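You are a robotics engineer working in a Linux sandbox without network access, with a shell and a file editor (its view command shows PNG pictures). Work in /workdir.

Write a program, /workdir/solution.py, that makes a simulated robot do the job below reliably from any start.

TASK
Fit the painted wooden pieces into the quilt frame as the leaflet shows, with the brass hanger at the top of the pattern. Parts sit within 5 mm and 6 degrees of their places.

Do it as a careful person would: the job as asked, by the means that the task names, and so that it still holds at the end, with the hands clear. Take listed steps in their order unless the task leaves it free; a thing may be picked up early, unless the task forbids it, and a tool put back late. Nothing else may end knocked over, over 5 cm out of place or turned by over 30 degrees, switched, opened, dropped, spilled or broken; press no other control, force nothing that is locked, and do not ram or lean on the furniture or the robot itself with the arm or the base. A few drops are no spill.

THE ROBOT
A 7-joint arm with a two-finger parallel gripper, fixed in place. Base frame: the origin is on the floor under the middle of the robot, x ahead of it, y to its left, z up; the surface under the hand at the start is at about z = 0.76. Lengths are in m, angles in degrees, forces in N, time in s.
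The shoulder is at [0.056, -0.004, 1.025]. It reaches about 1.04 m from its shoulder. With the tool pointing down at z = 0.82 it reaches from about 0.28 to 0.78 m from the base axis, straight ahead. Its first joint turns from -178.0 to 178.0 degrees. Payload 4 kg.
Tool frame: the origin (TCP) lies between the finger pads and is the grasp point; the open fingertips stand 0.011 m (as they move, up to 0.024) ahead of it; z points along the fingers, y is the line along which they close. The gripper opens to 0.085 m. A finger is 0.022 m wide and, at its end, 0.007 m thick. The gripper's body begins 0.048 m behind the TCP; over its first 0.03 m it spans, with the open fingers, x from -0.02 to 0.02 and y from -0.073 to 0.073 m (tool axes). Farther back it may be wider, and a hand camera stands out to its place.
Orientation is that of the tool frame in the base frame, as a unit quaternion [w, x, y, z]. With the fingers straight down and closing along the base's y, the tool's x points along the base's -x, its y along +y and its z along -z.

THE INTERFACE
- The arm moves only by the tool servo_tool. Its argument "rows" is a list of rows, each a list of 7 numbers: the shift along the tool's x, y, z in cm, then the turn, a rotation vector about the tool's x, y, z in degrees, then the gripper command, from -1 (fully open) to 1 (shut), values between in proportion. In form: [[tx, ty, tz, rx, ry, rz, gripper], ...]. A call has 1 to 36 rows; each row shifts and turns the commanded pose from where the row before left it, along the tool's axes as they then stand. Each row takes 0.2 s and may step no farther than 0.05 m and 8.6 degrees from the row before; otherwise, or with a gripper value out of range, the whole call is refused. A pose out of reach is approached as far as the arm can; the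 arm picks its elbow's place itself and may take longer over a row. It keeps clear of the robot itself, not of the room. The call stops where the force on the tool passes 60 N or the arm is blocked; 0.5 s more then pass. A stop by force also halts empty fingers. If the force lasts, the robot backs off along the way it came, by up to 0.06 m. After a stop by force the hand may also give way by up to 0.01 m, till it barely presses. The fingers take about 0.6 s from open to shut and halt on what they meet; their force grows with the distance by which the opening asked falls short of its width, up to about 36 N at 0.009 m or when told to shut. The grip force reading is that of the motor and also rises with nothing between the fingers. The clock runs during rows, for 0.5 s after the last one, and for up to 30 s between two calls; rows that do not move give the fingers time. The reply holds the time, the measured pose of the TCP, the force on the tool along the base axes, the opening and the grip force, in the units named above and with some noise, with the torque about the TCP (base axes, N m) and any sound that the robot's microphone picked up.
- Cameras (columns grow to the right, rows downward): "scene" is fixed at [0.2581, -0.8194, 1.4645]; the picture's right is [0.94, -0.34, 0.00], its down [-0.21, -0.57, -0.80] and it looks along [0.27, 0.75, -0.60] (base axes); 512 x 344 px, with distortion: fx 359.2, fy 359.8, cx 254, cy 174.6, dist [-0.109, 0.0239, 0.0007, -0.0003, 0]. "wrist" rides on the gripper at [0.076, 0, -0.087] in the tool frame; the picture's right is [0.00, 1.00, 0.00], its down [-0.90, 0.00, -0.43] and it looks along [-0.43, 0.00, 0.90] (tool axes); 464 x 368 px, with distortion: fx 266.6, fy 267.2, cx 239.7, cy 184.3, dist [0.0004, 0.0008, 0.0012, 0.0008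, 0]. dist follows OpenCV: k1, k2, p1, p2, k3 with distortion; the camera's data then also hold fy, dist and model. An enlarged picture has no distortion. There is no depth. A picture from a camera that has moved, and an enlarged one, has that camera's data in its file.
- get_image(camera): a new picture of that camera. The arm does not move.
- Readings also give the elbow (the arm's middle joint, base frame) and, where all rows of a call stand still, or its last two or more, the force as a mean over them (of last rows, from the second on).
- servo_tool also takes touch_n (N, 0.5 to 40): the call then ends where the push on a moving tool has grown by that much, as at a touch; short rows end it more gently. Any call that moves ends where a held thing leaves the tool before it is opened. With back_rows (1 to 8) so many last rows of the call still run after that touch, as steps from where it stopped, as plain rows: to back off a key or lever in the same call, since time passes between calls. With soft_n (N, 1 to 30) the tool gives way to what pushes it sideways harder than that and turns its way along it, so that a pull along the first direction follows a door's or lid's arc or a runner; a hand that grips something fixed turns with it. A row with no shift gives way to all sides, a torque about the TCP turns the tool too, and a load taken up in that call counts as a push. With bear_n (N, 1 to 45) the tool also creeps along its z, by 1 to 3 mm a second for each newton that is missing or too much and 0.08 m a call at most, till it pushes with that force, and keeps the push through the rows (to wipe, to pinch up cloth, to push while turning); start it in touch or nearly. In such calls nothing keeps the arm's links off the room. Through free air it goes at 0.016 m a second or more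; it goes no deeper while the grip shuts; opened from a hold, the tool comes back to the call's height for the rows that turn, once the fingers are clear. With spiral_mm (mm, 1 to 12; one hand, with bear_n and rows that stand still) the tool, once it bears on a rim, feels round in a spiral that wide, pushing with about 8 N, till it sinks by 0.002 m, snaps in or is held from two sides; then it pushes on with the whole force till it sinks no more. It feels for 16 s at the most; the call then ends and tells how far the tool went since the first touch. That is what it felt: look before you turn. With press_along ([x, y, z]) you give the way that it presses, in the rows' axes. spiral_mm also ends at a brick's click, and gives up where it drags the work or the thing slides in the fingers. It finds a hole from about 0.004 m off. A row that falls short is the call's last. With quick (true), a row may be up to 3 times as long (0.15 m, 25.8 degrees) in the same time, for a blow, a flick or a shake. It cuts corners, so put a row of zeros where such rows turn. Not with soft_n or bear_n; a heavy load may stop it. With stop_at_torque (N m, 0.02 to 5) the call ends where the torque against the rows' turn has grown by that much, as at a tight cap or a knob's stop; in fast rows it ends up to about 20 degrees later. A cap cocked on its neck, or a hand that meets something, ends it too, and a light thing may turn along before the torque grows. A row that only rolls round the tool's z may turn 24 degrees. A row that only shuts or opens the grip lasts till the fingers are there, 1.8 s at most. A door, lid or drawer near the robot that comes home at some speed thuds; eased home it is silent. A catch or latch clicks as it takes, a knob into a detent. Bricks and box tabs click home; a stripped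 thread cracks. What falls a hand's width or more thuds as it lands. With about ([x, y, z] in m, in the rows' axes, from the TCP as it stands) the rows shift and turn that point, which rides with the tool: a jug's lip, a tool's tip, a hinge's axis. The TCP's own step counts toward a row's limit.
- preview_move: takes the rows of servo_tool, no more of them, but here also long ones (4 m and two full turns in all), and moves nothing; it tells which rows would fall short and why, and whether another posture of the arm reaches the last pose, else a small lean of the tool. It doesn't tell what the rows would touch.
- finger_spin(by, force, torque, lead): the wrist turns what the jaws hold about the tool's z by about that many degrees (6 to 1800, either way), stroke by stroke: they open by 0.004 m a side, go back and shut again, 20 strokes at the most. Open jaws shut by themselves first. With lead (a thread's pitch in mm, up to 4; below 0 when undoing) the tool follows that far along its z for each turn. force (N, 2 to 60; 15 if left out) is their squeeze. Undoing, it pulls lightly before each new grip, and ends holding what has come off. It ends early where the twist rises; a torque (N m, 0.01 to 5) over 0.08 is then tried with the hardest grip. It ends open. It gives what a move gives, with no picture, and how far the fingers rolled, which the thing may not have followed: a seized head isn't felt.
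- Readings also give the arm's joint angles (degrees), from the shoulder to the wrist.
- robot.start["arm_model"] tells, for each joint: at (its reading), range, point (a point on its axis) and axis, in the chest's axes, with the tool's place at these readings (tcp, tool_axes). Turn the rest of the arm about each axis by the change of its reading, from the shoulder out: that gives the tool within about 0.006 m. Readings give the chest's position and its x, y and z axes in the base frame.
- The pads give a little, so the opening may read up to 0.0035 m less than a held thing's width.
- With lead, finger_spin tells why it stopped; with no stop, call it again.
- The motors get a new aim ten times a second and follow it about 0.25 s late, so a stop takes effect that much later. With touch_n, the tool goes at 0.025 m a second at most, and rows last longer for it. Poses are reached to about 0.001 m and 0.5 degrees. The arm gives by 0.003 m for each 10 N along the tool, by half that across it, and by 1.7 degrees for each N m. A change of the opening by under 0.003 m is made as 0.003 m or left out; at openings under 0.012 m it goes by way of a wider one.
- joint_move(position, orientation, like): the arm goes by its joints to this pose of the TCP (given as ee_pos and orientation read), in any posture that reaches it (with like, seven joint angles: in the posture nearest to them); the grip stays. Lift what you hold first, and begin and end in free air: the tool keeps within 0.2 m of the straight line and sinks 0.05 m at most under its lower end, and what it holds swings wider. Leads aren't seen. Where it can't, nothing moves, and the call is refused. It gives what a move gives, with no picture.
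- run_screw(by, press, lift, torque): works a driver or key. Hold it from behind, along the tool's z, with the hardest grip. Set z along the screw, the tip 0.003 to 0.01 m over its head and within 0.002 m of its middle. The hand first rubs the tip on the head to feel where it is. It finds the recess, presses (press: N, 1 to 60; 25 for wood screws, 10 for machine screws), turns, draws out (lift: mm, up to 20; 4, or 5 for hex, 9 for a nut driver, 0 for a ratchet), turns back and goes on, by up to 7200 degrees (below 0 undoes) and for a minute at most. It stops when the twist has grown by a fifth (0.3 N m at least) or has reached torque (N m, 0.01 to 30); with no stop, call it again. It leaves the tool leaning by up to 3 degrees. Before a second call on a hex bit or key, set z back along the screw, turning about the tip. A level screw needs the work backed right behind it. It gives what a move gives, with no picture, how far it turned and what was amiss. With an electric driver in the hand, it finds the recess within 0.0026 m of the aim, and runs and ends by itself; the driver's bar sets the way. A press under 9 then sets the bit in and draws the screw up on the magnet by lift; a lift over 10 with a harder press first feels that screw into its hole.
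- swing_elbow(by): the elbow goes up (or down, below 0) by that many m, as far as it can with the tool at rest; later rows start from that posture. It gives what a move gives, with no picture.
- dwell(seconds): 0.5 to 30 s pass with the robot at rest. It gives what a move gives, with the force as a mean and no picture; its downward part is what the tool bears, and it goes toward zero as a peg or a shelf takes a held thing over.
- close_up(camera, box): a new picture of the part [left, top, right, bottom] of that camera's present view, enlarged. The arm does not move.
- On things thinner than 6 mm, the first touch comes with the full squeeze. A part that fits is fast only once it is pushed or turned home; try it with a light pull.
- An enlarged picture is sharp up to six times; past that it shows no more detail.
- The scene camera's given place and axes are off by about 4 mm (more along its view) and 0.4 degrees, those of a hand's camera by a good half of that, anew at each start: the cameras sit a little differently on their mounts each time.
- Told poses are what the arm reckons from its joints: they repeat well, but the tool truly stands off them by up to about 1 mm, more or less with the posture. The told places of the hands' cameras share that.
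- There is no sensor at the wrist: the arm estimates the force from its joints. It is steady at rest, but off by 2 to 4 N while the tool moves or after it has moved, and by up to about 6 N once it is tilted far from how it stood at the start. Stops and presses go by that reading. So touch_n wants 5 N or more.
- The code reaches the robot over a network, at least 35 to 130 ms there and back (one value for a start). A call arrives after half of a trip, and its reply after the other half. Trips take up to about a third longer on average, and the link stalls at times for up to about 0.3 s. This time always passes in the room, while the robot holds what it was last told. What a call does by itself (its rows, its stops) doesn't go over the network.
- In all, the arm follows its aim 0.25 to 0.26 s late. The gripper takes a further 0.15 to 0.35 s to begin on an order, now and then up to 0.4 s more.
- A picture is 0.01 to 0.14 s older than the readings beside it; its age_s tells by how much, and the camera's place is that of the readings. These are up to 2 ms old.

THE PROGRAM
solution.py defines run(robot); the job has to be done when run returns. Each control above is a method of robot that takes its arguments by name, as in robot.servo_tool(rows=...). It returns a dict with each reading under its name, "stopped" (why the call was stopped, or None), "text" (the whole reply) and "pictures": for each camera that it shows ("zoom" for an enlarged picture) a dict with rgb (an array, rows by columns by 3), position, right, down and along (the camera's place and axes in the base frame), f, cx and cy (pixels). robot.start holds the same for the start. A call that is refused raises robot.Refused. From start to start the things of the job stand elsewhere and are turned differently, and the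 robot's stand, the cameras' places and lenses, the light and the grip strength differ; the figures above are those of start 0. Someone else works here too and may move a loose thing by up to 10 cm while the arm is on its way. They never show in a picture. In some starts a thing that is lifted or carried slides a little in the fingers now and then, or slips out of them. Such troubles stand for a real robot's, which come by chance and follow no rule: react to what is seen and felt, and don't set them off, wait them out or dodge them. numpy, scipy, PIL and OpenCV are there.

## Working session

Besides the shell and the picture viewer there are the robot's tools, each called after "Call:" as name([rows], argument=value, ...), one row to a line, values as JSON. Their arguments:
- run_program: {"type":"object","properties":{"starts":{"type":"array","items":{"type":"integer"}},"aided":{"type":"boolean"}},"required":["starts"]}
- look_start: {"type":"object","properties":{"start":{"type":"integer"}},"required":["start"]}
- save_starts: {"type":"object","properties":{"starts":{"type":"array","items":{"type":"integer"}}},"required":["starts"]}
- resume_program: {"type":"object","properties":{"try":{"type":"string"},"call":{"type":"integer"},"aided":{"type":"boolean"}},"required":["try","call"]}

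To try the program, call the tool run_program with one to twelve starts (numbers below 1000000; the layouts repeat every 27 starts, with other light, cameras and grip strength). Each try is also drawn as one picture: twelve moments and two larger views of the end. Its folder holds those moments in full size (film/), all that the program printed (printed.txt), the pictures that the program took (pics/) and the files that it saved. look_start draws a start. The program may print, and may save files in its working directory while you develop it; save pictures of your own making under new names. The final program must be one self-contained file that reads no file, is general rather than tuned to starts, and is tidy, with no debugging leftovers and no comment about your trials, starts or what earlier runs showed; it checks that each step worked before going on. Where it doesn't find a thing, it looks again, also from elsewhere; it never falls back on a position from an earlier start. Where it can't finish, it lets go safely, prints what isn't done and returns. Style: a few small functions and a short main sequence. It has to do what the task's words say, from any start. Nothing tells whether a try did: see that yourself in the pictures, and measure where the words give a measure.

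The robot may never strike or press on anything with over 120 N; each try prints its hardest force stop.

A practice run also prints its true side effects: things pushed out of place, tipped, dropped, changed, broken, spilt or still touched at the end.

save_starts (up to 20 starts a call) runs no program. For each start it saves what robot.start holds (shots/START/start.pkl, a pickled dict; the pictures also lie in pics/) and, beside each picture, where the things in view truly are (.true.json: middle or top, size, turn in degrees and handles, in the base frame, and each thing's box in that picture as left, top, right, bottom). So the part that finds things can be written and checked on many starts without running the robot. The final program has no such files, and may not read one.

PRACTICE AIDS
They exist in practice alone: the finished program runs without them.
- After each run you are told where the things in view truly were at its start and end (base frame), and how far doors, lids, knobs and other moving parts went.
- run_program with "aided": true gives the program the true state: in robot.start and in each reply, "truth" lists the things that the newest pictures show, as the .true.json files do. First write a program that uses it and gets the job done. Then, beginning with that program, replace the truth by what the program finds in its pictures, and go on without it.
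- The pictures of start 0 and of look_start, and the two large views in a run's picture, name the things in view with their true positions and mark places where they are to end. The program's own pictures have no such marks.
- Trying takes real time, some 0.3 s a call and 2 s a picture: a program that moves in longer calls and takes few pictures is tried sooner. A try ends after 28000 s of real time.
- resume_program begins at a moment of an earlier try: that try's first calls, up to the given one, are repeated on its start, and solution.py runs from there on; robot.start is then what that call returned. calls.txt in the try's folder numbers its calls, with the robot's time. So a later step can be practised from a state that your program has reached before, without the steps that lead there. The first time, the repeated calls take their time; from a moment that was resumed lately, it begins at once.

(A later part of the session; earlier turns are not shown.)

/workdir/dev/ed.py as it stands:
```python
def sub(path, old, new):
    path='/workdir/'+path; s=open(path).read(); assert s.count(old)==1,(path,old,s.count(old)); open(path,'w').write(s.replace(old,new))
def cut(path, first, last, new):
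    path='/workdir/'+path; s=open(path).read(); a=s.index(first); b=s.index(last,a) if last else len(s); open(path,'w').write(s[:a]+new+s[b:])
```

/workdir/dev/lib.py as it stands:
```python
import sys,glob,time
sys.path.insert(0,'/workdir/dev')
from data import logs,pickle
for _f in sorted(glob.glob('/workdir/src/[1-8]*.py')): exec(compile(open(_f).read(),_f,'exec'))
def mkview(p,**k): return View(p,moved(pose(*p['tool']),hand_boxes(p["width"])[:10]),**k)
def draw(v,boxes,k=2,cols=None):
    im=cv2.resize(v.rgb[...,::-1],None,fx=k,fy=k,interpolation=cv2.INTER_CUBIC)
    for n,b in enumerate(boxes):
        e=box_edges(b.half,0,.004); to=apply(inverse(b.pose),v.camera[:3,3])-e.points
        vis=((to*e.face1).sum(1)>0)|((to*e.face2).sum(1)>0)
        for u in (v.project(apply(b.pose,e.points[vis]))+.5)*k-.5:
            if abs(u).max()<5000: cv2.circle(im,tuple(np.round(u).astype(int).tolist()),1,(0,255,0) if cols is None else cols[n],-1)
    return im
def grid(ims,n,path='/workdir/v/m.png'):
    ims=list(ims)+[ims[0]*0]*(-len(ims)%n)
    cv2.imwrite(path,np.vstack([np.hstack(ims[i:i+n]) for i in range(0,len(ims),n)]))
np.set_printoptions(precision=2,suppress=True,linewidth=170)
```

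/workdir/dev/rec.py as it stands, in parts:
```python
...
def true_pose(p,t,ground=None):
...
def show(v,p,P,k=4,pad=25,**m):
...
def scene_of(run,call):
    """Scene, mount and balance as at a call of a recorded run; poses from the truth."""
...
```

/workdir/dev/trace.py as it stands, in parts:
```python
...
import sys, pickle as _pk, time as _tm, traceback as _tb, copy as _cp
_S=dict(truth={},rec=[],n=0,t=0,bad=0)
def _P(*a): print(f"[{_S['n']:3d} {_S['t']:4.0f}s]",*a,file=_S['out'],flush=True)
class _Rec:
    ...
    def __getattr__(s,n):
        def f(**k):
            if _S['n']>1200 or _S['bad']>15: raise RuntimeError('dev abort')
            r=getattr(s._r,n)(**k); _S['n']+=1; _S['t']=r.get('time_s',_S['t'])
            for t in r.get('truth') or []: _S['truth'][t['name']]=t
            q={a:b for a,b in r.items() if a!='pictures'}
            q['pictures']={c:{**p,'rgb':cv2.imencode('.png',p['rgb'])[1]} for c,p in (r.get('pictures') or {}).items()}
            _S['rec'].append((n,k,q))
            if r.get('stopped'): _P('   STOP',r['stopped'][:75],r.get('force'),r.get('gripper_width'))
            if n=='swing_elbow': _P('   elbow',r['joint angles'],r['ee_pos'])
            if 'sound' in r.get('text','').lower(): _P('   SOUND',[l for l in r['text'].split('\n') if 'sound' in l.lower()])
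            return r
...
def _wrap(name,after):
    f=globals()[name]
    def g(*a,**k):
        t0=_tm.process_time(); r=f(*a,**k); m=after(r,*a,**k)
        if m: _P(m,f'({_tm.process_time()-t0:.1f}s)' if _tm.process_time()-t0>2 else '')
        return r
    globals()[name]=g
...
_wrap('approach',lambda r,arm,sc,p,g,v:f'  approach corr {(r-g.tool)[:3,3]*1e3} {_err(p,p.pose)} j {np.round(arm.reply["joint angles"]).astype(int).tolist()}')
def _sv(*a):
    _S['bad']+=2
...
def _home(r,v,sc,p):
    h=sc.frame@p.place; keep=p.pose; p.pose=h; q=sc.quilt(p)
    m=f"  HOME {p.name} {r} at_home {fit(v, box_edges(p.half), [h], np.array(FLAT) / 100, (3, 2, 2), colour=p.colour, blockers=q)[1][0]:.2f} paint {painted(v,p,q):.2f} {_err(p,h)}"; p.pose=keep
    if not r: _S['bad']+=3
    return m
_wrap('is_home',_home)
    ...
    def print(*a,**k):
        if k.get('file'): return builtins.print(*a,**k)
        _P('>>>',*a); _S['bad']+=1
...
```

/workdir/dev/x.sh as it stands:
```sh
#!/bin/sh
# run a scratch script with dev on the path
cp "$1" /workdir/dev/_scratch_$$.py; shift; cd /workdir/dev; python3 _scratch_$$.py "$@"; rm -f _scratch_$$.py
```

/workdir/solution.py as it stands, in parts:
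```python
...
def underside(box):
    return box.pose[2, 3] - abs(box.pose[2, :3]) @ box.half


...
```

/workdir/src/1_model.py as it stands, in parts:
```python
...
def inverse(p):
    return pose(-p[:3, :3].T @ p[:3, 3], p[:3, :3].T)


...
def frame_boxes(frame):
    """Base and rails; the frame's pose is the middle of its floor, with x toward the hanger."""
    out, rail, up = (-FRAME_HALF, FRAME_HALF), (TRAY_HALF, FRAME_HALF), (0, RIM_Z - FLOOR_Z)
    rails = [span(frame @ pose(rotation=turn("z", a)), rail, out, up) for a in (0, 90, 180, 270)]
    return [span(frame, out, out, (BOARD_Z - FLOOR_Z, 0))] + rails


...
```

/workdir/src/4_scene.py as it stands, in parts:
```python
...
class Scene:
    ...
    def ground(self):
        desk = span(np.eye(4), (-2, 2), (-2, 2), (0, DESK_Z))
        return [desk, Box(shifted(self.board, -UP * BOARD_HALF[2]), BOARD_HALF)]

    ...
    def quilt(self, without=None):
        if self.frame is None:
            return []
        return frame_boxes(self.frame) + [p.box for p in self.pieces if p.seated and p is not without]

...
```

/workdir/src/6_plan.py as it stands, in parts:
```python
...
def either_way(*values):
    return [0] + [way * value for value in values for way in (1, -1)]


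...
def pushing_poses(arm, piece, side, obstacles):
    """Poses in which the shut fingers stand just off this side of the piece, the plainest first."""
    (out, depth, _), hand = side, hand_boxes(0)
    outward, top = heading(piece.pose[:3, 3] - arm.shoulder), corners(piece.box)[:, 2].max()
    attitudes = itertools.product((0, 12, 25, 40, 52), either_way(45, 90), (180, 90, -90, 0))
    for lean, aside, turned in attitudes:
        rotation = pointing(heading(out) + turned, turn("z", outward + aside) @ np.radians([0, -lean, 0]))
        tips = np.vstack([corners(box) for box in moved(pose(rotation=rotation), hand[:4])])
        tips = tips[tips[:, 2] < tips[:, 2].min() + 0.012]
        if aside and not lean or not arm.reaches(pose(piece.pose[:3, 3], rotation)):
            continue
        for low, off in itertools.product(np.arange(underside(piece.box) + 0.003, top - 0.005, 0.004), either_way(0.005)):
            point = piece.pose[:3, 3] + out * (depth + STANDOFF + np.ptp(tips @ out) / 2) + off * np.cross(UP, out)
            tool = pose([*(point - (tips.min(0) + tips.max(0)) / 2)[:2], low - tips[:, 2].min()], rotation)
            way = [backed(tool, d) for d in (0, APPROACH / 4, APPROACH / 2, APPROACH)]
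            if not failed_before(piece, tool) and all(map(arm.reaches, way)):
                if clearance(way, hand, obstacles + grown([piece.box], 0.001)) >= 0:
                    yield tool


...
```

```bash
cd /workdir && cat > /tmp/e.py <<'E'
from ed import *
sub('dev/trace.py',"""            if _S['n']>1200 or _S['bad']>15: raise RuntimeError('dev abort')
            r=getattr(s._r,n)(**k); _S['n']+=1;""","""            if _S['n']>(2200 if _DROP else 1400) or _S['bad']>14: raise RuntimeError('dev abort')
            rows=np.array(k.get('rows',[[0]*7]))
            if _DROP and _S.get('armed') and rows[0,6]==1 and np.linalg.norm(rows[:,:3].sum(0))>11.5 and 'touch_n' not in k:
                _S['armed']=False; i=int(len(rows)*min(_RNG.uniform(.2,1.15),1))-1; rows=np.vstack([rows,np.zeros((3,7))])[:i+3]; rows[i:,6]=-1
                s._r.servo_tool(rows=rows.tolist()); _S['n']+=1; _S['rec'].append(('drop',{},{})); k={'rows':[[0]*6+[1]]*3}; _P('   FORCED DROP')
            r=getattr(s._r,n)(**k); _S['n']+=1;""")
sub('dev/trace.py',"def _sv(*a):","""_RNG=np.random.default_rng(); _DONE=set()
def _arm(r,arm,sc,p,*a):
    _S['armed']=p.name not in _DONE and _RNG.random()<.75
    if _S['armed']: _DONE.add(p.name)
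_wrap('pick_up',_arm)
def _sv(*a):""")
sub('dev/trace.py',"    if not r: _S['bad']+=3\n","    _S['bad']=0 if r else _S['bad']+3\n")
sub('dev/trace.py',"_S=dict(","_DROP=False\n_S=dict(")
sub('src/6_plan.py',"""        for low, off in itertools.product(np.arange(underside(piece.box) + 0.003, top - 0.005, 0.004), either_way(0.005)):
""","""        for low, off in itertools.product(levels, either_way(0.005)):
""")
sub('src/6_plan.py',"""    attitudes = itertools.product((0, 12, 25, 40, 52), either_way(45, 90), (180, 90, -90, 0))
    for lean, aside, turned in attitudes:
""","""    levels = np.linspace(underside(piece.box) + 0.003, top - 0.005, 4)
    for lean, aside, turned in itertools.product((0, 12, 25, 40, 52), either_way(45, 90), (180, 90, -90, 0)):
""")
E
dev/x.sh /tmp/e.py; cat > build.sh <<'E'
#!/bin/sh
cd /workdir
cat src/*.py > solution.py
[ -n "$1" ] && cat dev/trace.py >> solution.py
[ "$1" = drop ] && echo "_DROP=True" >> solution.py
python3 -m py_compile solution.py && wc -l solution.py
E
./build.sh drop
```

```text
1702 solution.py
```

Call:
run_program(starts=[31,34,36,37,39,41,44,47], aided=true)

```text
start 31: the program ran to its end; ended at 1492 s after 938 calls; force stops 0; side effects: none; picture: runs/020_start31/film.png
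truly, at the start (base frame, m): red center block middle [0.766, -0.226, 0.792], turned -163.0 degrees; short yellow strip middle [0.693, 0.472, 0.787], turned 3.0 degrees; long yellow strip middle [0.692, -0.246, 0.784], turned -87.0 degrees; short teal strip middle [0.439, 0.568, 0.775], turned -123.0 degrees; long teal strip middle [0.535, -0.191, 0.787], turned -167.0 degrees; short orange strip middle [0.507, -0.032, 0.782], turned -87.0 degrees; long orange strip middle [0.566, -0.042, 0.782], turned -87.0 degrees; short blue strip middle [0.417, -0.139, 0.77], turned -32.0 degrees; long blue strip middle [0.669, -0.026, 0.782], turned -61.0 degrees; short cream strip middle [0.631, -0.175, 0.779], turned -91.0 degrees; long cream strip middle [0.626, 0.52, 0.779], turned 3.0 degrees; short brown strip middle [0.737, -0.054, 0.779], turned -87.0 degrees; long brown strip middle [0.553, 0.465, 0.779], turned 3.0 degrees; quilt frame middle [0.604, 0.317, 0.783], turned -87.0 degrees; grey project board middle [0.604, 0.147, 0.766], turned -87.0 degrees
truly, at the end (base frame, m): red center block middle [0.587, 0.317, 0.809], turned -177.0 degrees; short yellow strip middle [0.614, 0.318, 0.804], turned 3.0 degrees; long yellow strip middle [0.6, 0.29, 0.804], turned 3.0 degrees; short teal strip middle [0.56, 0.304, 0.804], turned -87.0 degrees; long teal strip middle [0.585, 0.344, 0.804], turned -177.0 degrees; short orange strip middle [0.639, 0.32, 0.799], turned 93.0 degrees; long orange strip middle [0.603, 0.264, 0.799], turned 3.0 degrees; short blue strip middle [0.534, 0.301, 0.799], turned 93.0 degrees; long blue strip middle [0.583, 0.369, 0.799], turned 3.0 degrees; short cream strip middle [0.665, 0.32, 0.796], turned 93.0 degrees; long cream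 strip middle [0.603, 0.239, 0.796], turned 3.0 degrees; short brown strip middle [0.509, 0.3, 0.796], turned 93.0 degrees; long brown strip middle [0.583, 0.395, 0.796], turned 3.0 degrees; quilt frame middle [0.603, 0.317, 0.783], turned -87.0 degrees; grey project board middle [0.604, 0.147, 0.766], turned -87.0 degrees; leaflet middle [0.871, 0.29, 0.893], turned -88.0 degrees
truly, parts that move: coin tube rack slides from 0 (shut) to 40 (open) mm: -0 at the start, -0 to -0 on the way, -0 at the end; coin sorter crank turns from 0 (shut) to 360 (open) degrees: -0 at the start, -0 to -0 on the way, -0 at the end

start 34: the program ran to its end; ended at 1701 s after 1090 calls; force stops 0; side effects: none; picture: runs/020_start34/film.png
truly, at the start (base frame, m): red center block middle [0.68, -0.197, 0.792], turned 99.0 degrees; short yellow strip middle [0.666, 0.458, 0.787], turned 5.0 degrees; long yellow strip middle [0.55, -0.293, 0.773], turned 175.0 degrees; short teal strip middle [0.406, 0.538, 0.775], turned 111.0 degrees; long teal strip middle [0.572, -0.187, 0.787], turned -85.0 degrees; short orange strip middle [0.409, -0.074, 0.77], turned -39.0 degrees; long orange strip middle [0.56, -0.061, 0.782], turned -85.0 degrees; short blue strip middle [0.485, -0.112, 0.782], turned 88.0 degrees; long blue strip middle [0.661, 0.003, 0.782], turned 90.0 degrees; short cream strip middle [0.624, -0.123, 0.779], turned -85.0 degrees; long cream strip middle [0.633, 0.517, 0.779], turned 167.0 degrees; short brown strip middle [0.731, -0.066, 0.779], turned -85.0 degrees; long brown strip middle [0.527, 0.445, 0.779], turned 5.0 degrees; quilt frame middle [0.584, 0.3, 0.783], turned -85.0 degrees; grey project board middle [0.591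, 0.13, 0.766], turned -85.0 degrees
truly, at the end (base frame, m): red center block middle [0.568, 0.299, 0.809], turned 95.0 degrees; short yellow strip middle [0.594, 0.301, 0.804], turned -85.0 degrees; long yellow strip middle [0.582, 0.273, 0.804], turned 5.0 degrees; short teal strip middle [0.541, 0.285, 0.804], turned -85.0 degrees; long teal strip middle [0.563, 0.326, 0.804], turned -175.0 degrees; short orange strip middle [0.619, 0.303, 0.799], turned 95.0 degrees; long orange strip middle [0.583, 0.247, 0.799], turned 5.0 degrees; short blue strip middle [0.515, 0.282, 0.799], turned -85.0 degrees; long blue strip middle [0.561, 0.351, 0.799], turned 5.0 degrees; short cream strip middle [0.645, 0.306, 0.796], turned 95.0 degrees; long cream strip middle [0.586, 0.222, 0.796], turned -175.0 degrees; short brown strip middle [0.49, 0.279, 0.796], turned -85.0 degrees; long brown strip middle [0.559, 0.377, 0.796], turned 5.0 degrees; quilt frame middle [0.584, 0.3, 0.783], turned -85.0 degrees; grey project board middle [0.591, 0.13, 0.766], turned -85.0 degrees; leaflet middle [0.859, 0.267, 0.893], turned -88.0 degrees
truly, parts that move: coin tube rack slides from 0 (shut) to 40 (open) mm: -0 at the start, -0 to -0 on the way, -0 at the end; coin sorter crank turns from 0 (shut) to 360 (open) degrees: -0 at the start, -0 to -0 on the way, -0 at the end; stapler arm turns from 0 (shut) to 12 (open) degrees: -0 at the start, -0 to -0 on the way, -0 at the end

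start 36: the program ran to its end; ended at 1598 s after 990 calls; force stops 0; side effects: none; picture: runs/020_start36/film.png
truly, at the start (base frame, m): red center block middle [0.679, -0.356, 0.792], turned 126.0 degrees; short yellow strip middle [0.832, 0.374, 0.773], turned 7.0 degrees; long yellow strip middle [0.609, -0.14, 0.787], turned -177.0 degrees; short teal strip middle [0.487, 0.42, 0.783], turned -72.0 degrees; long teal strip middle [0.533, -0.3, 0.787], turned -95.0 degrees; short orange strip middle [0.488, -0.155, 0.782], turned -95.0 degrees; long orange strip middle [0.545, -0.174, 0.782], turned -95.0 degrees; short blue strip middle [0.453, -0.253, 0.782], turned 170.0 degrees; long blue strip middle [0.642, -0.254, 0.782], turned -115.0 degrees; short cream strip middle [0.467, -0.386, 0.773], turned 170.0 degrees; long cream strip middle [0.684, 0.374, 0.779], turned -5.0 degrees; short brown strip middle [0.712, -0.21, 0.779], turned -95.0 degrees; long brown strip middle [0.604, 0.33, 0.779], turned -5.0 degrees; quilt frame middle [0.634, 0.177, 0.783], turned -95.0 degrees
truly, at the end (base frame, m): red center block middle [0.617, 0.178, 0.809], turned 84.0 degrees; short yellow strip middle [0.643, 0.177, 0.804], turned -6.0 degrees; long yellow strip middle [0.625, 0.151, 0.804], turned 175.0 degrees; short teal strip middle [0.588, 0.17, 0.804], turned 85.0 degrees; long teal strip middle [0.618, 0.206, 0.804], turned -5.0 degrees; short orange strip middle [0.669, 0.173, 0.799], turned 85.0 degrees; long orange strip middle [0.624, 0.125, 0.799], turned -5.0 degrees; short blue strip middle [0.563, 0.172, 0.799], turned -95.0 degrees; long blue strip middle [0.62, 0.231, 0.799], turned 175.0 degrees; short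 cream strip middle [0.694, 0.171, 0.796], turned -95.0 degrees; long cream strip middle [0.621, 0.099, 0.796], turned -5.0 degrees; short brown strip middle [0.537, 0.173, 0.796], turned -95.0 degrees; long brown strip middle [0.623, 0.257, 0.796], turned -5.0 degrees; quilt frame middle [0.633, 0.177, 0.783], turned -95.0 degrees; grey project board middle [0.609, 0.008, 0.766], turned -95.0 degrees; leaflet middle [0.878, 0.09, 0.893], turned -95.0 degrees
truly, parts that move: coin tube rack slides from 0 (shut) to 40 (open) mm: -0 at the start, -0 to -0 on the way, -0 at the end; stapler arm turns from 0 (shut) to 12 (open) degrees: -0 at the start, -0 to -0 on the way, -0 at the end; coin sorter crank turns from 0 (shut) to 360 (open) degrees: -0 at the start, -0 to -0 on the way, -0 at the end

start 37: the program ran to its end; ended at 1488 s after 966 calls; force stops 0; side effects: none; picture: runs/020_start37/film.png
truly, at the start (base frame, m): red center block middle [0.714, -0.248, 0.792], turned -171.0 degrees; short yellow strip middle [0.793, 0.388, 0.787], turned -4.0 degrees; long yellow strip middle [0.655, -0.074, 0.787], turned 88.0 degrees; short teal strip middle [0.504, 0.421, 0.775], turned -23.0 degrees; long teal strip middle [0.624, -0.295, 0.787], turned 144.0 degrees; short orange strip middle [0.485, -0.087, 0.778], turned -129.0 degrees; long orange strip middle [0.608, -0.109, 0.782], turned -94.0 degrees; short blue strip middle [0.509, -0.224, 0.782], turned -85.0 degrees; long blue strip middle [0.723, -0.127, 0.782], turned -94.0 degrees; short cream strip middle [0.662, -0.18, 0.779], turned -94.0 degrees; long cream strip middle [0.795, 0.463, 0.776], turned -14.0 degrees; short brown strip middle [0.777, -0.14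, 0.779], turned -94.0 degrees; long brown strip middle [0.653, 0.396, 0.779], turned -4.0 degrees; grey project board middle [0.668, 0.075, 0.766], turned -94.0 degrees; coin tube rack middle [0.845, -0.131, 0.804], slid to -0.0 (shut 0.0, open 0.04); coin sorter middle [0.89, -0.134, 0.85], turned -94.0 degrees
truly, at the end (base frame, m): red center block middle [0.671, 0.245, 0.809], turned -4.0 degrees; short yellow strip middle [0.697, 0.245, 0.804], turned 86.0 degrees; long yellow strip middle [0.681, 0.217, 0.804], turned 176.0 degrees; short teal strip middle [0.642, 0.235, 0.804], turned -93.0 degrees; long teal strip middle [0.673, 0.272, 0.804], turned -4.0 degrees; short orange strip middle [0.723, 0.241, 0.799], turned -94.0 degrees; long orange strip middle [0.68, 0.192, 0.799], turned -4.0 degrees; short blue strip middle [0.617, 0.236, 0.799], turned 86.0 degrees; long blue strip middle [0.673, 0.298, 0.799], turned 176.0 degrees; short cream strip middle [0.749, 0.24, 0.796], turned 86.0 degrees; long cream strip middle [0.678, 0.166, 0.796], turned -4.0 degrees; short brown strip middle [0.591, 0.237, 0.796], turned 86.0 degrees; long brown strip middle [0.675, 0.323, 0.796], turned -4.0 degrees; quilt frame middle [0.687, 0.244, 0.783], turned -94.0 degrees; grey project board middle [0.668, 0.075, 0.766], turned -94.0 degrees; leaflet middle [0.96, 0.181, 0.893], turned -96.0 degrees
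truly, parts that move: coin tube rack slides from 0 (shut) to 40 (open) mm: -0 at the start, -0 to -0 on the way, -0 at the end; coin sorter crank turns from 0 (shut) to 360 (open) degrees: -0 at the start, -0 to -0 on the way, -0 at the end; stapler arm turns from 0 (shut) to 12 (open) degrees: -0 at the start, -0 to -0 on the way, -0 at the end

start 39: the program ran to its end; ended at 462 s after 236 calls; force stops 0; side effects: none; picture: runs/020_start39/film.png
truly, at the start (base frame, m): red center block middle [0.698, -0.133, 0.792], turned -72.0 degrees; short yellow strip middle [0.69, 0.494, 0.787], turned -158.0 degrees; long yellow strip middle [0.689, -0.202, 0.787], turned -40.0 degrees; short teal strip middle [0.454, 0.589, 0.775], turned 91.0 degrees; long teal strip middle [0.557, -0.192, 0.787], turned 19.0 degrees; short orange strip middle [0.441, -0.041, 0.777], turned -129.0 degrees; long orange strip middle [0.573, -0.03, 0.782], turned -84.0 degrees; short blue strip middle [0.45, -0.16, 0.77], turned 83.0 degrees; long blue strip middle [0.681, 0.014, 0.782], turned 96.0 degrees; short cream strip middle [0.638, -0.091, 0.779], turned -84.0 degrees; long cream strip middle [0.598, 0.535, 0.779], turned 6.0 degrees; short brown strip middle [0.744, -0.032, 0.779], turned -84.0 degrees; long brown strip middle [0.53, 0.475, 0.779], turned 6.0 degrees; expired member card middle [0.625, -0.374, 0.76], turned -79.0 degrees; blunt pencil middle [0.537, -0.446, 0.764], turned -84.0 degrees; blunt pencil middle [0.559, -0.443, 0.764], turned -83.0 degrees
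truly, at the end (base frame, m): red center block middle [0.698, -0.133, 0.792], turned -72.0 degrees; short yellow strip middle [0.69, 0.494, 0.787], turned -158.0 degrees; long yellow strip middle [0.689, -0.202, 0.787], turned -40.0 degrees; short teal strip middle [0.454, 0.589, 0.775], turned 91.0 degrees; long teal strip middle [0.557, -0.192, 0.787], turned 19.0 degrees; short orange strip middle [0.441, -0.041, 0.777], turned -129.0 degrees; long orange strip middle [0.573, -0.03, 0.782], turned -84.0 degrees; short blue strip middle [0.45, -0.16, 0.77], turned 83.0 degrees; long blue strip middle [0.681, 0.014, 0.782], turned 96.0 degrees; short cream strip middle [0.638, -0.091, 0.779], turned -84.0 degrees; long cream strip middle [0.598, 0.535, 0.779], turned 6.0 degrees; short brown strip middle [0.744, -0.032, 0.779], turned -84.0 degrees; long brown strip middle [0.568, 0.401, 0.799], turned 5.0 degrees; coin tube rack middle [0.81, -0.011, 0.804], slid to -0.0 (shut 0.0, open 0.04); coin sorter middle [0.855, -0.006, 0.85], turned -84.0 degrees; grey project board middle [0.599, 0.161, 0.766], turned -84.0 degrees
truly, parts that move: coin tube rack slides from 0 (shut) to 40 (open) mm: -0 at the start, -0 to -0 on the way, -0 at the end; coin sorter crank turns from 0 (shut) to 360 (open) degrees: -0 at the start, -0 to -0 on the way, -0 at the end

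start 41: the program ran to its end; ended at 1366 s after 906 calls; force stops 0; side effects: none; picture: runs/020_start41/film.png
truly, at the start (base frame, m): red center block middle [0.785, -0.299, 0.792], turned 3.0 degrees; short yellow strip middle [0.706, 0.394, 0.787], turned 101.0 degrees; long yellow strip middle [0.648, -0.356, 0.773], turned 32.0 degrees; short teal strip middle [0.429, 0.426, 0.775], turned -141.0 degrees; long teal strip middle [0.558, -0.309, 0.787], turned -77.0 degrees; short orange strip middle [0.542, -0.123, 0.782], turned -86.0 degrees; long orange strip middle [0.601, -0.132, 0.782], turned -86.0 degrees; short blue strip middle [0.513, -0.202, 0.782], turned -164.0 degrees; long blue strip middle [0.717, -0.135, 0.782], turned -86.0 degrees; short cream strip middle [0.663, -0.196, 0.779], turned -86.0 degrees; long cream strip middle [0.653, 0.431, 0.779], turned 4.0 degrees; short brown strip middle [0.772, -0.142, 0.779], turned -86.0 degrees; long brown strip middle [0.582, 0.375, 0.779], turned 4.0 degrees; quilt frame middle [0.634, 0.228, 0.783], turned -86.0 degrees
truly, at the end (base frame, m): red center block middle [0.617, 0.227, 0.809], turned 4.0 degrees; short yellow strip middle [0.644, 0.229, 0.804], turned -86.0 degrees; long yellow strip middle [0.631, 0.201, 0.804], turned -176.0 degrees; short teal strip middle [0.591, 0.214, 0.804], turned -86.0 degrees; long teal strip middle [0.614, 0.254, 0.804], turned 4.0 degrees; short orange strip middle [0.67, 0.23, 0.799], turned 94.0 degrees; long orange strip middle [0.633, 0.175, 0.799], turned 4.0 degrees; short blue strip middle [0.565, 0.212, 0.799], turned -86.0 degrees; long blue strip middle [0.613, 0.28, 0.799], turned 4.0 degrees; short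 cream strip middle [0.695, 0.232, 0.796], turned 94.0 degrees; long cream strip middle [0.635, 0.15, 0.796], turned 4.0 degrees; short brown strip middle [0.54, 0.21, 0.796], turned -86.0 degrees; long brown strip middle [0.612, 0.305, 0.796], turned 4.0 degrees; quilt frame middle [0.634, 0.228, 0.783], turned -86.0 degrees; grey project board middle [0.636, 0.058, 0.766], turned -86.0 degrees; leaflet middle [0.913, 0.188, 0.893], turned -86.0 degrees
truly, parts that move: coin tube rack slides from 0 (shut) to 40 (open) mm: -0 at the start, -0 to -0 on the way, -0 at the end; coin sorter crank turns from 0 (shut) to 360 (open) degrees: -0 at the start, -0 to -0 on the way, -0 at the end; stapler arm turns from 0 (shut) to 12 (open) degrees: -0 at the start, -0 to -0 on the way, -0 at the end

start 44: the program ran to its end; ended at 1416 s after 900 calls; force stops 0; side effects: none; picture: runs/020_start44/film.png
truly, at the start (base frame, m): red center block middle [0.756, -0.409, 0.773], turned -1.0 degrees; short yellow strip middle [0.843, 0.319, 0.773], turned 72.0 degrees; long yellow strip middle [0.637, -0.368, 0.787], turned 101.0 degrees; short teal strip middle [0.448, 0.29, 0.775], turned -40.0 degrees; long teal strip middle [0.552, -0.358, 0.787], turned -92.0 degrees; short orange strip middle [0.423, -0.24, 0.778], turned -80.0 degrees; long orange strip middle [0.543, -0.202, 0.782], turned -96.0 degrees; short blue strip middle [0.473, -0.309, 0.782], turned -96.0 degrees; long blue strip middle [0.657, -0.226, 0.782], turned -96.0 degrees; short cream strip middle [0.606, -0.158, 0.779], turned -101.0 degrees; long cream strip middle [0.694, 0.342, 0.779], turned -6.0 degrees; short brown strip middle [0.71, -0.242, 0.779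], turned -96.0 degrees; long brown strip middle [0.614, 0.3, 0.779], turned -6.0 degrees; expired member card middle [0.518, -0.55, 0.76], turned -91.0 degrees; coin tube rack middle [0.779, -0.237, 0.804], slid to -0.0 (shut 0.0, open 0.04); grey project board middle [0.612, -0.022, 0.766], turned -96.0 degrees
truly, at the end (base frame, m): red center block middle [0.624, 0.148, 0.809], turned 84.0 degrees; short yellow strip middle [0.65, 0.146, 0.804], turned 174.0 degrees; long yellow strip middle [0.631, 0.12, 0.804], turned -6.0 degrees; short teal strip middle [0.594, 0.14, 0.804], turned 84.0 degrees; long teal strip middle [0.625, 0.175, 0.804], turned -6.0 degrees; short orange strip middle [0.675, 0.141, 0.799], turned -96.0 degrees; long orange strip middle [0.63, 0.094, 0.799], turned -6.0 degrees; short blue strip middle [0.569, 0.142, 0.799], turned 84.0 degrees; long blue strip middle [0.628, 0.2, 0.799], turned -6.0 degrees; short cream strip middle [0.7, 0.138, 0.796], turned 84.0 degrees; long cream strip middle [0.627, 0.069, 0.796], turned -6.0 degrees; short brown strip middle [0.543, 0.143, 0.796], turned 84.0 degrees; long brown strip middle [0.631, 0.226, 0.796], turned -6.0 degrees; quilt frame middle [0.639, 0.146, 0.783], turned -96.0 degrees; grey project board middle [0.612, -0.022, 0.766], turned -96.0 degrees; leaflet middle [0.888, 0.056, 0.893], turned -95.0 degrees
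truly, parts that move: coin tube rack slides from 0 (shut) to 40 (open) mm: -0 at the start, -0 to -0 on the way, -0 at the end; coin sorter crank turns from 0 (shut) to 360 (open) degrees: -0 at the start, -0 to -0 on the way, -0 at the end; top right desk drawer slides from 0 (shut) to 297 (open) mm: 0 at the start, 0 to 0 on the way, 0 at the end; stapler arm turns from 0 (shut) to 12 (open) degrees: -0 at the start, -0 to -0 on the way, -0 at the end

start 47: the program ran to its end; ended at 1469 s after 935 calls; force stops 0; side effects: none; picture: runs/020_start47/film.png
truly, at the start (base frame, m): red center block middle [0.82, -0.275, 0.773], turned -10.0 degrees; short yellow strip middle [0.672, 0.438, 0.787], turned 5.0 degrees; long yellow strip middle [0.693, -0.208, 0.787], turned -85.0 degrees; short teal strip middle [0.388, 0.484, 0.775], turned 23.0 degrees; long teal strip middle [0.583, -0.2, 0.787], turned -97.0 degrees; short orange strip middle [0.506, -0.073, 0.782], turned -85.0 degrees; long orange strip middle [0.603, -0.032, 0.782], turned -123.0 degrees; short blue strip middle [0.42, -0.19, 0.77], turned 55.0 degrees; long blue strip middle [0.681, -0.081, 0.782], turned -85.0 degrees; short cream strip middle [0.637, -0.187, 0.779], turned 100.0 degrees; long cream strip middle [0.551, 0.525, 0.767], turned -175.0 degrees; short brown strip middle [0.736, -0.086, 0.779], turned -85.0 degrees; long brown strip middle [0.532, 0.425, 0.779], turned 5.0 degrees; grey project board middle [0.595, 0.11, 0.766], turned -85.0 degrees; quilt frame middle [0.589, 0.28, 0.783], turned -85.0 degrees
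truly, at the end (base frame, m): red center block middle [0.572, 0.278, 0.809], turned 95.0 degrees; short yellow strip middle [0.598, 0.281, 0.804], turned -175.0 degrees; long yellow strip middle [0.586, 0.252, 0.804], turned 5.0 degrees; short teal strip middle [0.546, 0.265, 0.804], turned 95.0 degrees; long teal strip middle [0.568, 0.305, 0.804], turned 5.0 degrees; short orange strip middle [0.624, 0.282, 0.799], turned 95.0 degrees; long orange strip middle [0.589, 0.227, 0.799], turned -175.0 degrees; short blue strip middle [0.52, 0.262, 0.799], turned -85.0 degrees; long blue strip middle [0.566, 0.331, 0.799], turned 5.0 degrees; short cream strip middle [0.65, 0.285, 0.796], turned -85.0 degrees; long cream strip middle [0.591, 0.201, 0.796], turned -175.0 degrees; short brown strip middle [0.495, 0.259, 0.796], turned 95.0 degrees; long brown strip middle [0.564, 0.356, 0.796], turned 5.0 degrees; quilt frame middle [0.588, 0.28, 0.783], turned -85.0 degrees; grey project board middle [0.595, 0.11, 0.766], turned -85.0 degrees; leaflet middle [0.862, 0.241, 0.893], turned -85.0 degrees
truly, parts that move: coin tube rack slides from 0 (shut) to 40 (open) mm: -0 at the start, -0 to -0 on the way, -0 at the end; stapler arm turns from 0 (shut) to 12 (open) degrees: -0 at the start, -0 to -0 on the way, -0 at the end; coin sorter crank turns from 0 (shut) to 360 (open) degrees: -0 at the start, -0 to -0 on the way, -0 at the end; top right desk drawer slides from 0 (shut) to 297 (open) mm: 0 at the start, 0 to 0 on the way, 0 at the end
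```

```bash
cd /workdir; grep -c "FORCED" runs/020_*/out.txt | tr '\n' ' '; for s in 31 34 36 37 41 44 47; do echo "== $s"; grep -E ">>>|False|push|none" runs/020_start$s/out.txt | grep -v -E "slipped out|All pieces" | cut -c1-120 | head -8; done; grep -v -E "elbow|frame 0|balance|leaflet" runs/020_start39/out.txt | cut -c1-130 | head -22
```

```text
runs/020_start31/out.txt:11 runs/020_start34/out.txt:10 runs/020_start36/out.txt:13 runs/020_start37/out.txt:9 runs/020_start39/out.txt:1 runs/020_start41/out.txt:10 runs/020_start44/out.txt:10 runs/020_start47/out.txt:9 == 31
[ 32   69s] >>> long brown strip: it no longer lies where it was seen
[323  541s] PLAN short cream strip: push w0 lean0 mis0 tw-69 by [ 16.8 -36.3  -0. ] (13.6s)
[323  541s] PLAN short cream strip: push w0 lean0 mis0 tw-69 by [ 16.8 -36.3  -0. ] (26.8s)
[323  541s] PLAN short cream strip: push w0 lean0 mis0 tw-69 by [ 16.8 -36.3  -0. ] (33.5s)
== 34
[137  257s]   insert False 0.4,-0.5,-1.7 1.0,-0.3,-1.2 0.2,0.4,-2.3 -0.0,-0.4,-0.5
[164  294s] >>> short brown strip: it no longer lies where it was seen
== 36
[122  246s] >>> long brown strip: it no longer lies where it was seen
== 37
[220  370s]   insert False -0.4,0.3,-0.9 -0.0,0.6,-0.8 -0.3,0.6,0.1 -0.8,1.0,-3.4 0.1,0.2,-0.6
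[230  382s]   insert False -0.0,-0.1,0.3 -0.0,0.4,-0.1 -0.1,0.5,-0.1 -0.9,0.6,-3.4 0.6,-0.0,-0.3
[609  947s]   insert False 0.8,0.0,-0.7 0.5,0.1,-0.5 0.5,0.1,-0.1 1.2,0.1,-1.4 0.8,0.6,-1.7 0.8,0.6,-4.6 1.1,0.2,-0.5
[619  959s]   insert False 0.3,0.0,0.0 -0.3,-0.4,-0.6 -0.0,-0.5,-1.1 -2.8,-1.2,-5.3 0.2,-0.2,0.2
[629  972s]   insert False 0.3,-0.0,-0.3 0.6,0.1,0.2 -0.1,0.3,-0.3 -2.4,-1.4,-6.8 0.2,-0.2,-1.3
[629  972s] >>> long teal strip: it keeps catching at its place
== 41
== 44
[110  188s] >>> short brown strip: the fingers met something on the way down
== 47
[ 27   44s]   mount [ 0.2  3.9 -1.1] [ 0.1 -0.1 -0.2] 
[ 27   44s]   unassigned/bad: [] (17.8s)
[ 31   68s]   refit long brown strip x2 0.72 err[-1.8  0.1 -0. ] yaw0.4 tilt 0.0/0 misfit 77.7 
[ 31   68s] PLAN long brown strip: seat w26 lean0 mis0 tw-39 
[ 36   76s]   approach corr [ 0.1  0.1 -0. ] err[-1.7  0.2 -0. ] yaw0.5 tilt 0.0/0 j [49, 60, 10, 46, -9, 74, -35] 
[ 42   83s]    FORCED DROP
[ 43   87s] >>> long brown strip: it has slipped out of the fingers
[ 49   94s]   refit long brown strip x2 0.03 err[ 14.1 -27.1   2.8] yaw-1.5 tilt 90.0/2 BAD misfit 62.1 
[ 49   94s]   search long brown strip 0.33 0.14 0.14 err[ 1.9 -0.   1.2] yaw-0.3 tilt 2.4/2 
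[ 53   99s]   refit long brown strip x2 0.33 err[0.8 0.5 3.8] yaw-0.8 tilt 16.2/2 BAD misfit 16.9 
[ 53   99s]   search long brown strip 0.24 0.18 0.17 err[ 7.3  0.3 -0.6] yaw-0.3 tilt 2.1/2 BAD 
[ 77  137s]   search long brown strip 0.42 0.29 0.23 err[ 176.3 -444.7  -20. ] yaw-88.5 tilt 0.0/2 BAD 
[ 77  137s]   unassigned/bad: ['long brown strip'] (16.2s)
[ 81  160s]   refit long brown strip x2 0.27 err[-1.3 -0.2 -0.6] yaw-0.7 tilt 2.0/2 misfit 12.4 
[ 81  160s]   search long brown strip 0.26 0.21 0.18 err[0.5 1.4 6.8] yaw-0.1 tilt 29.3/2 BAD 
[ 85  166s]   refit long brown strip x2 0.00 err[ 176.2 -445.3  -20. ] yaw-88.6 tilt 0.0/2 BAD misfit 99.0 
[ 85  166s]   search long brown strip 0.13 0.09 0.09 err[ 196.2 -317.9  -26.2] yaw-88.8 tilt 90.0/2 BAD 
[ 89  174s]   refit long brown strip x2 0.29 err[0.7 0.4 3.8] yaw-0.8 tilt 14.9/2 BAD misfit 17.1 
[ 89  174s]   search long brown strip 0.24 0.17 0.15 err[ 6.8  0.3 -0.5] yaw-0.3 tilt 2.1/2 BAD 
[113  211s]   search long brown strip 0.37 0.37 0.25 err[ 176.1 -444.6  -20. ] yaw-88.5 tilt 0.0/2 BAD 
[113  211s]   unassigned/bad: ['long brown strip'] (17.3s)
[117  235s]   refit long brown strip x2 0.19 err[-97.3 -66.1   3. ] yaw-88.5 tilt 0.0/2 BAD misfit 99.0 
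```

```bash
cd /workdir && cat > /tmp/a.py <<'E'
from rec import *
sc,V,out,start,rec=scene_of('020_start39',53)
p=sc.pieces[0]; p.seated=False; t=out[53][3][p.name]; print(t); T=true_pose(p,t,sc.ground()+frame_boxes(sc.frame)); print((inverse(sc.frame)@T).round(3))
ks=[k for k in out if 44<k<=53]; ims=[]
for k in ks[2:]:
    print(k); ims.append(show(V(k),p,T,blockers=sc.quilt()))
cv2.imwrite('/workdir/v/m.png',np.hstack(ims))
E
dev/x.sh /tmp/a.py; sed -n '/59[0-9]  9.*PLAN long teal/,/HOME long teal/p' runs/020_start37/out.txt | grep -E "held|insert|frame|HOME|approach" | cut -c1-135; grep HOME runs/020_start37/out.txt | cut -c14-130 | head -9
```

```text
{'name': 'long brown strip', 'centre': [0.568, 0.401, 0.799], 'size': [0.182, 0.026, 0.014], 'yaw': 5.0, 'tilt': 2, 'foot_top_z': [0.789, 0.809]}
[[ 1.    0.03 -0.04  0.01]
 [-0.03  1.    0.    0.07]
 [ 0.04 -0.    1.    0.01]
 [ 0.    0.    0.    1.  ]]
51
   line 1 w 8.8 clear 0.87 off 0.04
   line 2 w 8.8 clear 0.78 off 0.35
   line 3 w 0.0 clear 0.55 off 1.42
   line 6 w 4.0 clear 0.77 off 1.18
   line 7 w 4.0 clear 0.25 off -0.38
   line 9 w 3.1 clear 0.68 off 0.74
   line 11 w 4.0 clear 0.21 off 2.72
53
   line 0 w 8.8 clear 0.93 off 0.34
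   line 1 w 0.0 clear 0.44 off 0.28
   line 3 w 8.8 clear 0.41 off -0.27
   line 6 w 4.0 clear 0.57 off 2.09
   line 7 w 4.0 clear 0.55 off 2.24
   line 8 w 4.0 clear 0.65 off -1.19
   line 10 w 2.1 clear 0.51 off 1.89
 HOME long brown strip True at_home 0.20 paint 0.97 err[0.5 0.  0. ] yaw-0.5 tilt 0.0/0 
 HOME short brown strip True at_home 0.17 paint 0.97 err[0.1 0.5 0. ] yaw-0.5 tilt 0.0/0 
 HOME long cream strip True at_home 0.47 paint 0.97 err[-0.1 -1.   0. ] yaw0.5 tilt 0.0/0 
 HOME short cream strip True at_home 0.38 paint 0.97 err[1.3 1.6 0. ] yaw0.6 tilt 0.0/0 
 HOME long blue strip True at_home 0.24 paint 0.96 err[ 0.6 -0.2  0.5] yaw0.4 tilt 0.0/0 
 HOME short blue strip True at_home 0.45 paint 0.95 err[ 0.6 -0.3  0.5] yaw-0.6 tilt 0.0/0 
 HOME long orange strip True at_home 0.49 paint 0.97 err[ 0.7 -0.2  0.5] yaw0.4 tilt 0.0/0 
 HOME short orange strip True at_home 0.31 paint 0.96 err[-0.3  1.9  0.5] yaw0.6 tilt 0.0/0 
 HOME long teal strip True at_home 0.51 paint 0.96 err[-0.1 -0.3  0.5] yaw0.3 tilt 0.0/0 
```

View /workdir/v/m.png

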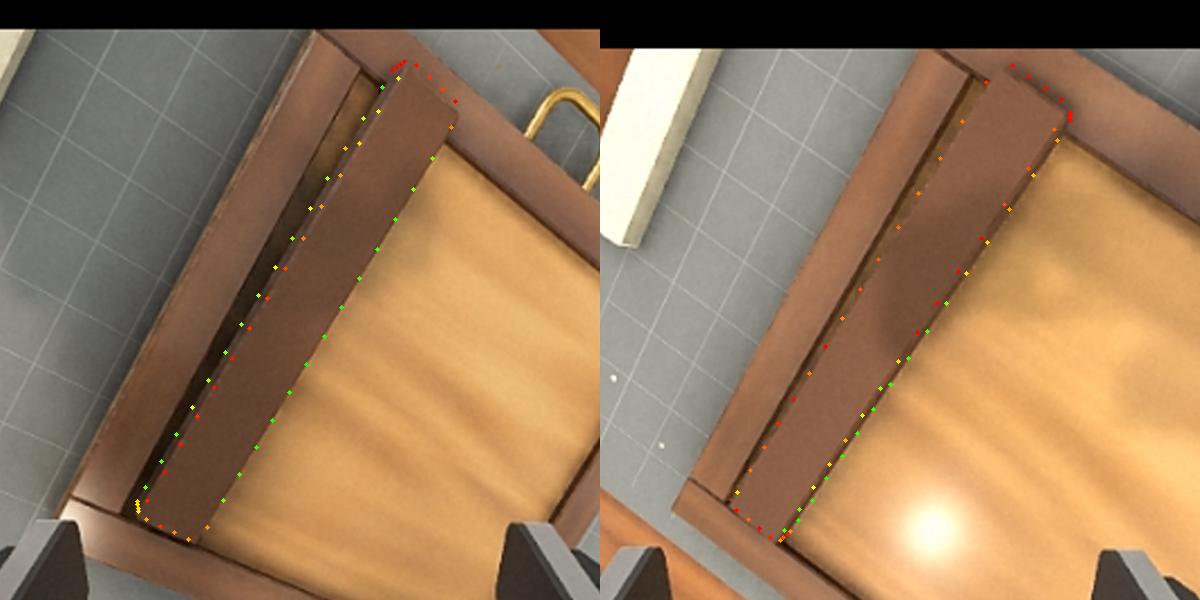

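```bash
cd /workdir && awk -F'[][ ]+' '$2>=590 && $2<=690' runs/020_start37/out.txt | grep -E "held|insert|frame|HOME|approach" | cut -c1-135; awk -F'[][ ]+' '$2>=200 && $2<=245' runs/020_start37/out.txt | grep -E "held|insert|frame|HOME|approach" | cut -c1-135
```

```text
[594  923s]   approach corr [-0. -0. -0.] err[-0.6 -0.6  0.5] yaw0.5 tilt 0.0/0 j [-20, 48, 3, 70, -2, 62, -11] 
[600  933s]   frame 0.78 moved [-0.2 -0.2] -0.24 
[600  933s]   held 0.38 change [0.2 0.4 0. ] [0.  0.  0.1] err[-0.2 -0.2  1.5] yaw0.3 tilt 0.2/0 
[609  947s]   insert False 0.8,0.0,-0.7 0.5,0.1,-0.5 0.5,0.1,-0.1 1.2,0.1,-1.4 0.8,0.6,-1.7 0.8,0.6,-4.6 1.1,0.2,-0.5
[612  949s]   frame 0.79 moved [-0.  -0.2] 0.07 
[612  949s]   held 0.49 change [-0.6  0.   3.5] [ 0.  -2.2 -0. ] err[-0.8 -0.6 -1.7] yaw0.4 tilt 2.2/1 
[619  959s]   insert False 0.3,0.0,0.0 -0.3,-0.4,-0.6 -0.0,-0.5,-1.1 -2.8,-1.2,-5.3 0.2,-0.2,0.2
[622  962s]   frame 0.80 moved [0.3 0.3] -0.01 
[622  962s]   held 0.44 change [ 0.6  0.  -0.3] [ 0.   9.7 -0. ] err[-1.8 -0.  -3.6] yaw0.3 tilt 7.6/13 BAD 
[629  972s]   insert False 0.3,-0.0,-0.3 0.6,0.1,0.2 -0.1,0.3,-0.3 -2.4,-1.4,-6.8 0.2,-0.2,-1.3
[657 1010s]   frame 0.78 moved [0.2 0.3] 0.03 
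[664 1024s]   frame 0.78 moved [-0.1 -0.2] -0.03 
[673 1046s]   approach corr [ 0.1 -0.1 -0. ] err[ 0.2 -0.3  0.5] yaw0.1 tilt 0.0/0 j [5, 50, 5, 66, -4, 64, -3] 
[679 1054s]   frame 0.81 moved [ 0.  -0.2] -0.00 
[679 1054s]   held 0.53 change [-0.2  0.4  3.5] [ 0.  -1.6  0. ] err[-0.9 -0.1 -0.6] yaw-0.5 tilt 1.8/0 
[688 1066s]   insert True 0.6,0.8,-0.1 0.8,0.6,-3.0
[207  351s]   approach corr [ 0.  -0.1 -0. ] err[-0.4 -0.  -0. ] yaw-0.5 tilt 0.0/0 j [4, 50, 2, 68, -2, 62, -5] 
[213  361s]   frame 0.72 moved [ 0.2 -0.1] 0.14 
[213  361s]   held 0.71 change [-0.1  0.4  3.9] [ 0.  -1.1 -0. ] err[-0.2 -0.4 -1.7] yaw0.4 tilt 1.3/0 
[220  370s]   insert False -0.4,0.3,-0.9 -0.0,0.6,-0.8 -0.3,0.6,0.1 -0.8,1.0,-3.4 0.1,0.2,-0.6
[223  373s]   frame 0.72 moved [0.2 0.2] -0.02 
[223  373s]   held 0.68 change [-0.   0.3 -0.1] [ 0.   2.5 -0.1] err[ 0.7 -0.7 -2. ] yaw0.4 tilt 1.1/2 
[230  382s]   insert False -0.0,-0.1,0.3 -0.0,0.4,-0.1 -0.1,0.5,-0.1 -0.9,0.6,-3.4 0.6,-0.0,-0.3
[233  385s]   frame 0.73 moved [-0.1 -0.5] 0.07 
[233  385s]   held 0.68 change [ 0.1  0.1 -0.2] [-0.   3.9  0.2] err[ 0.7 -0.1 -1.3] yaw0.3 tilt 5.3/6 
[242  396s]   insert True -0.4,1.0,-0.6 -0.3,0.9,-2.1
```

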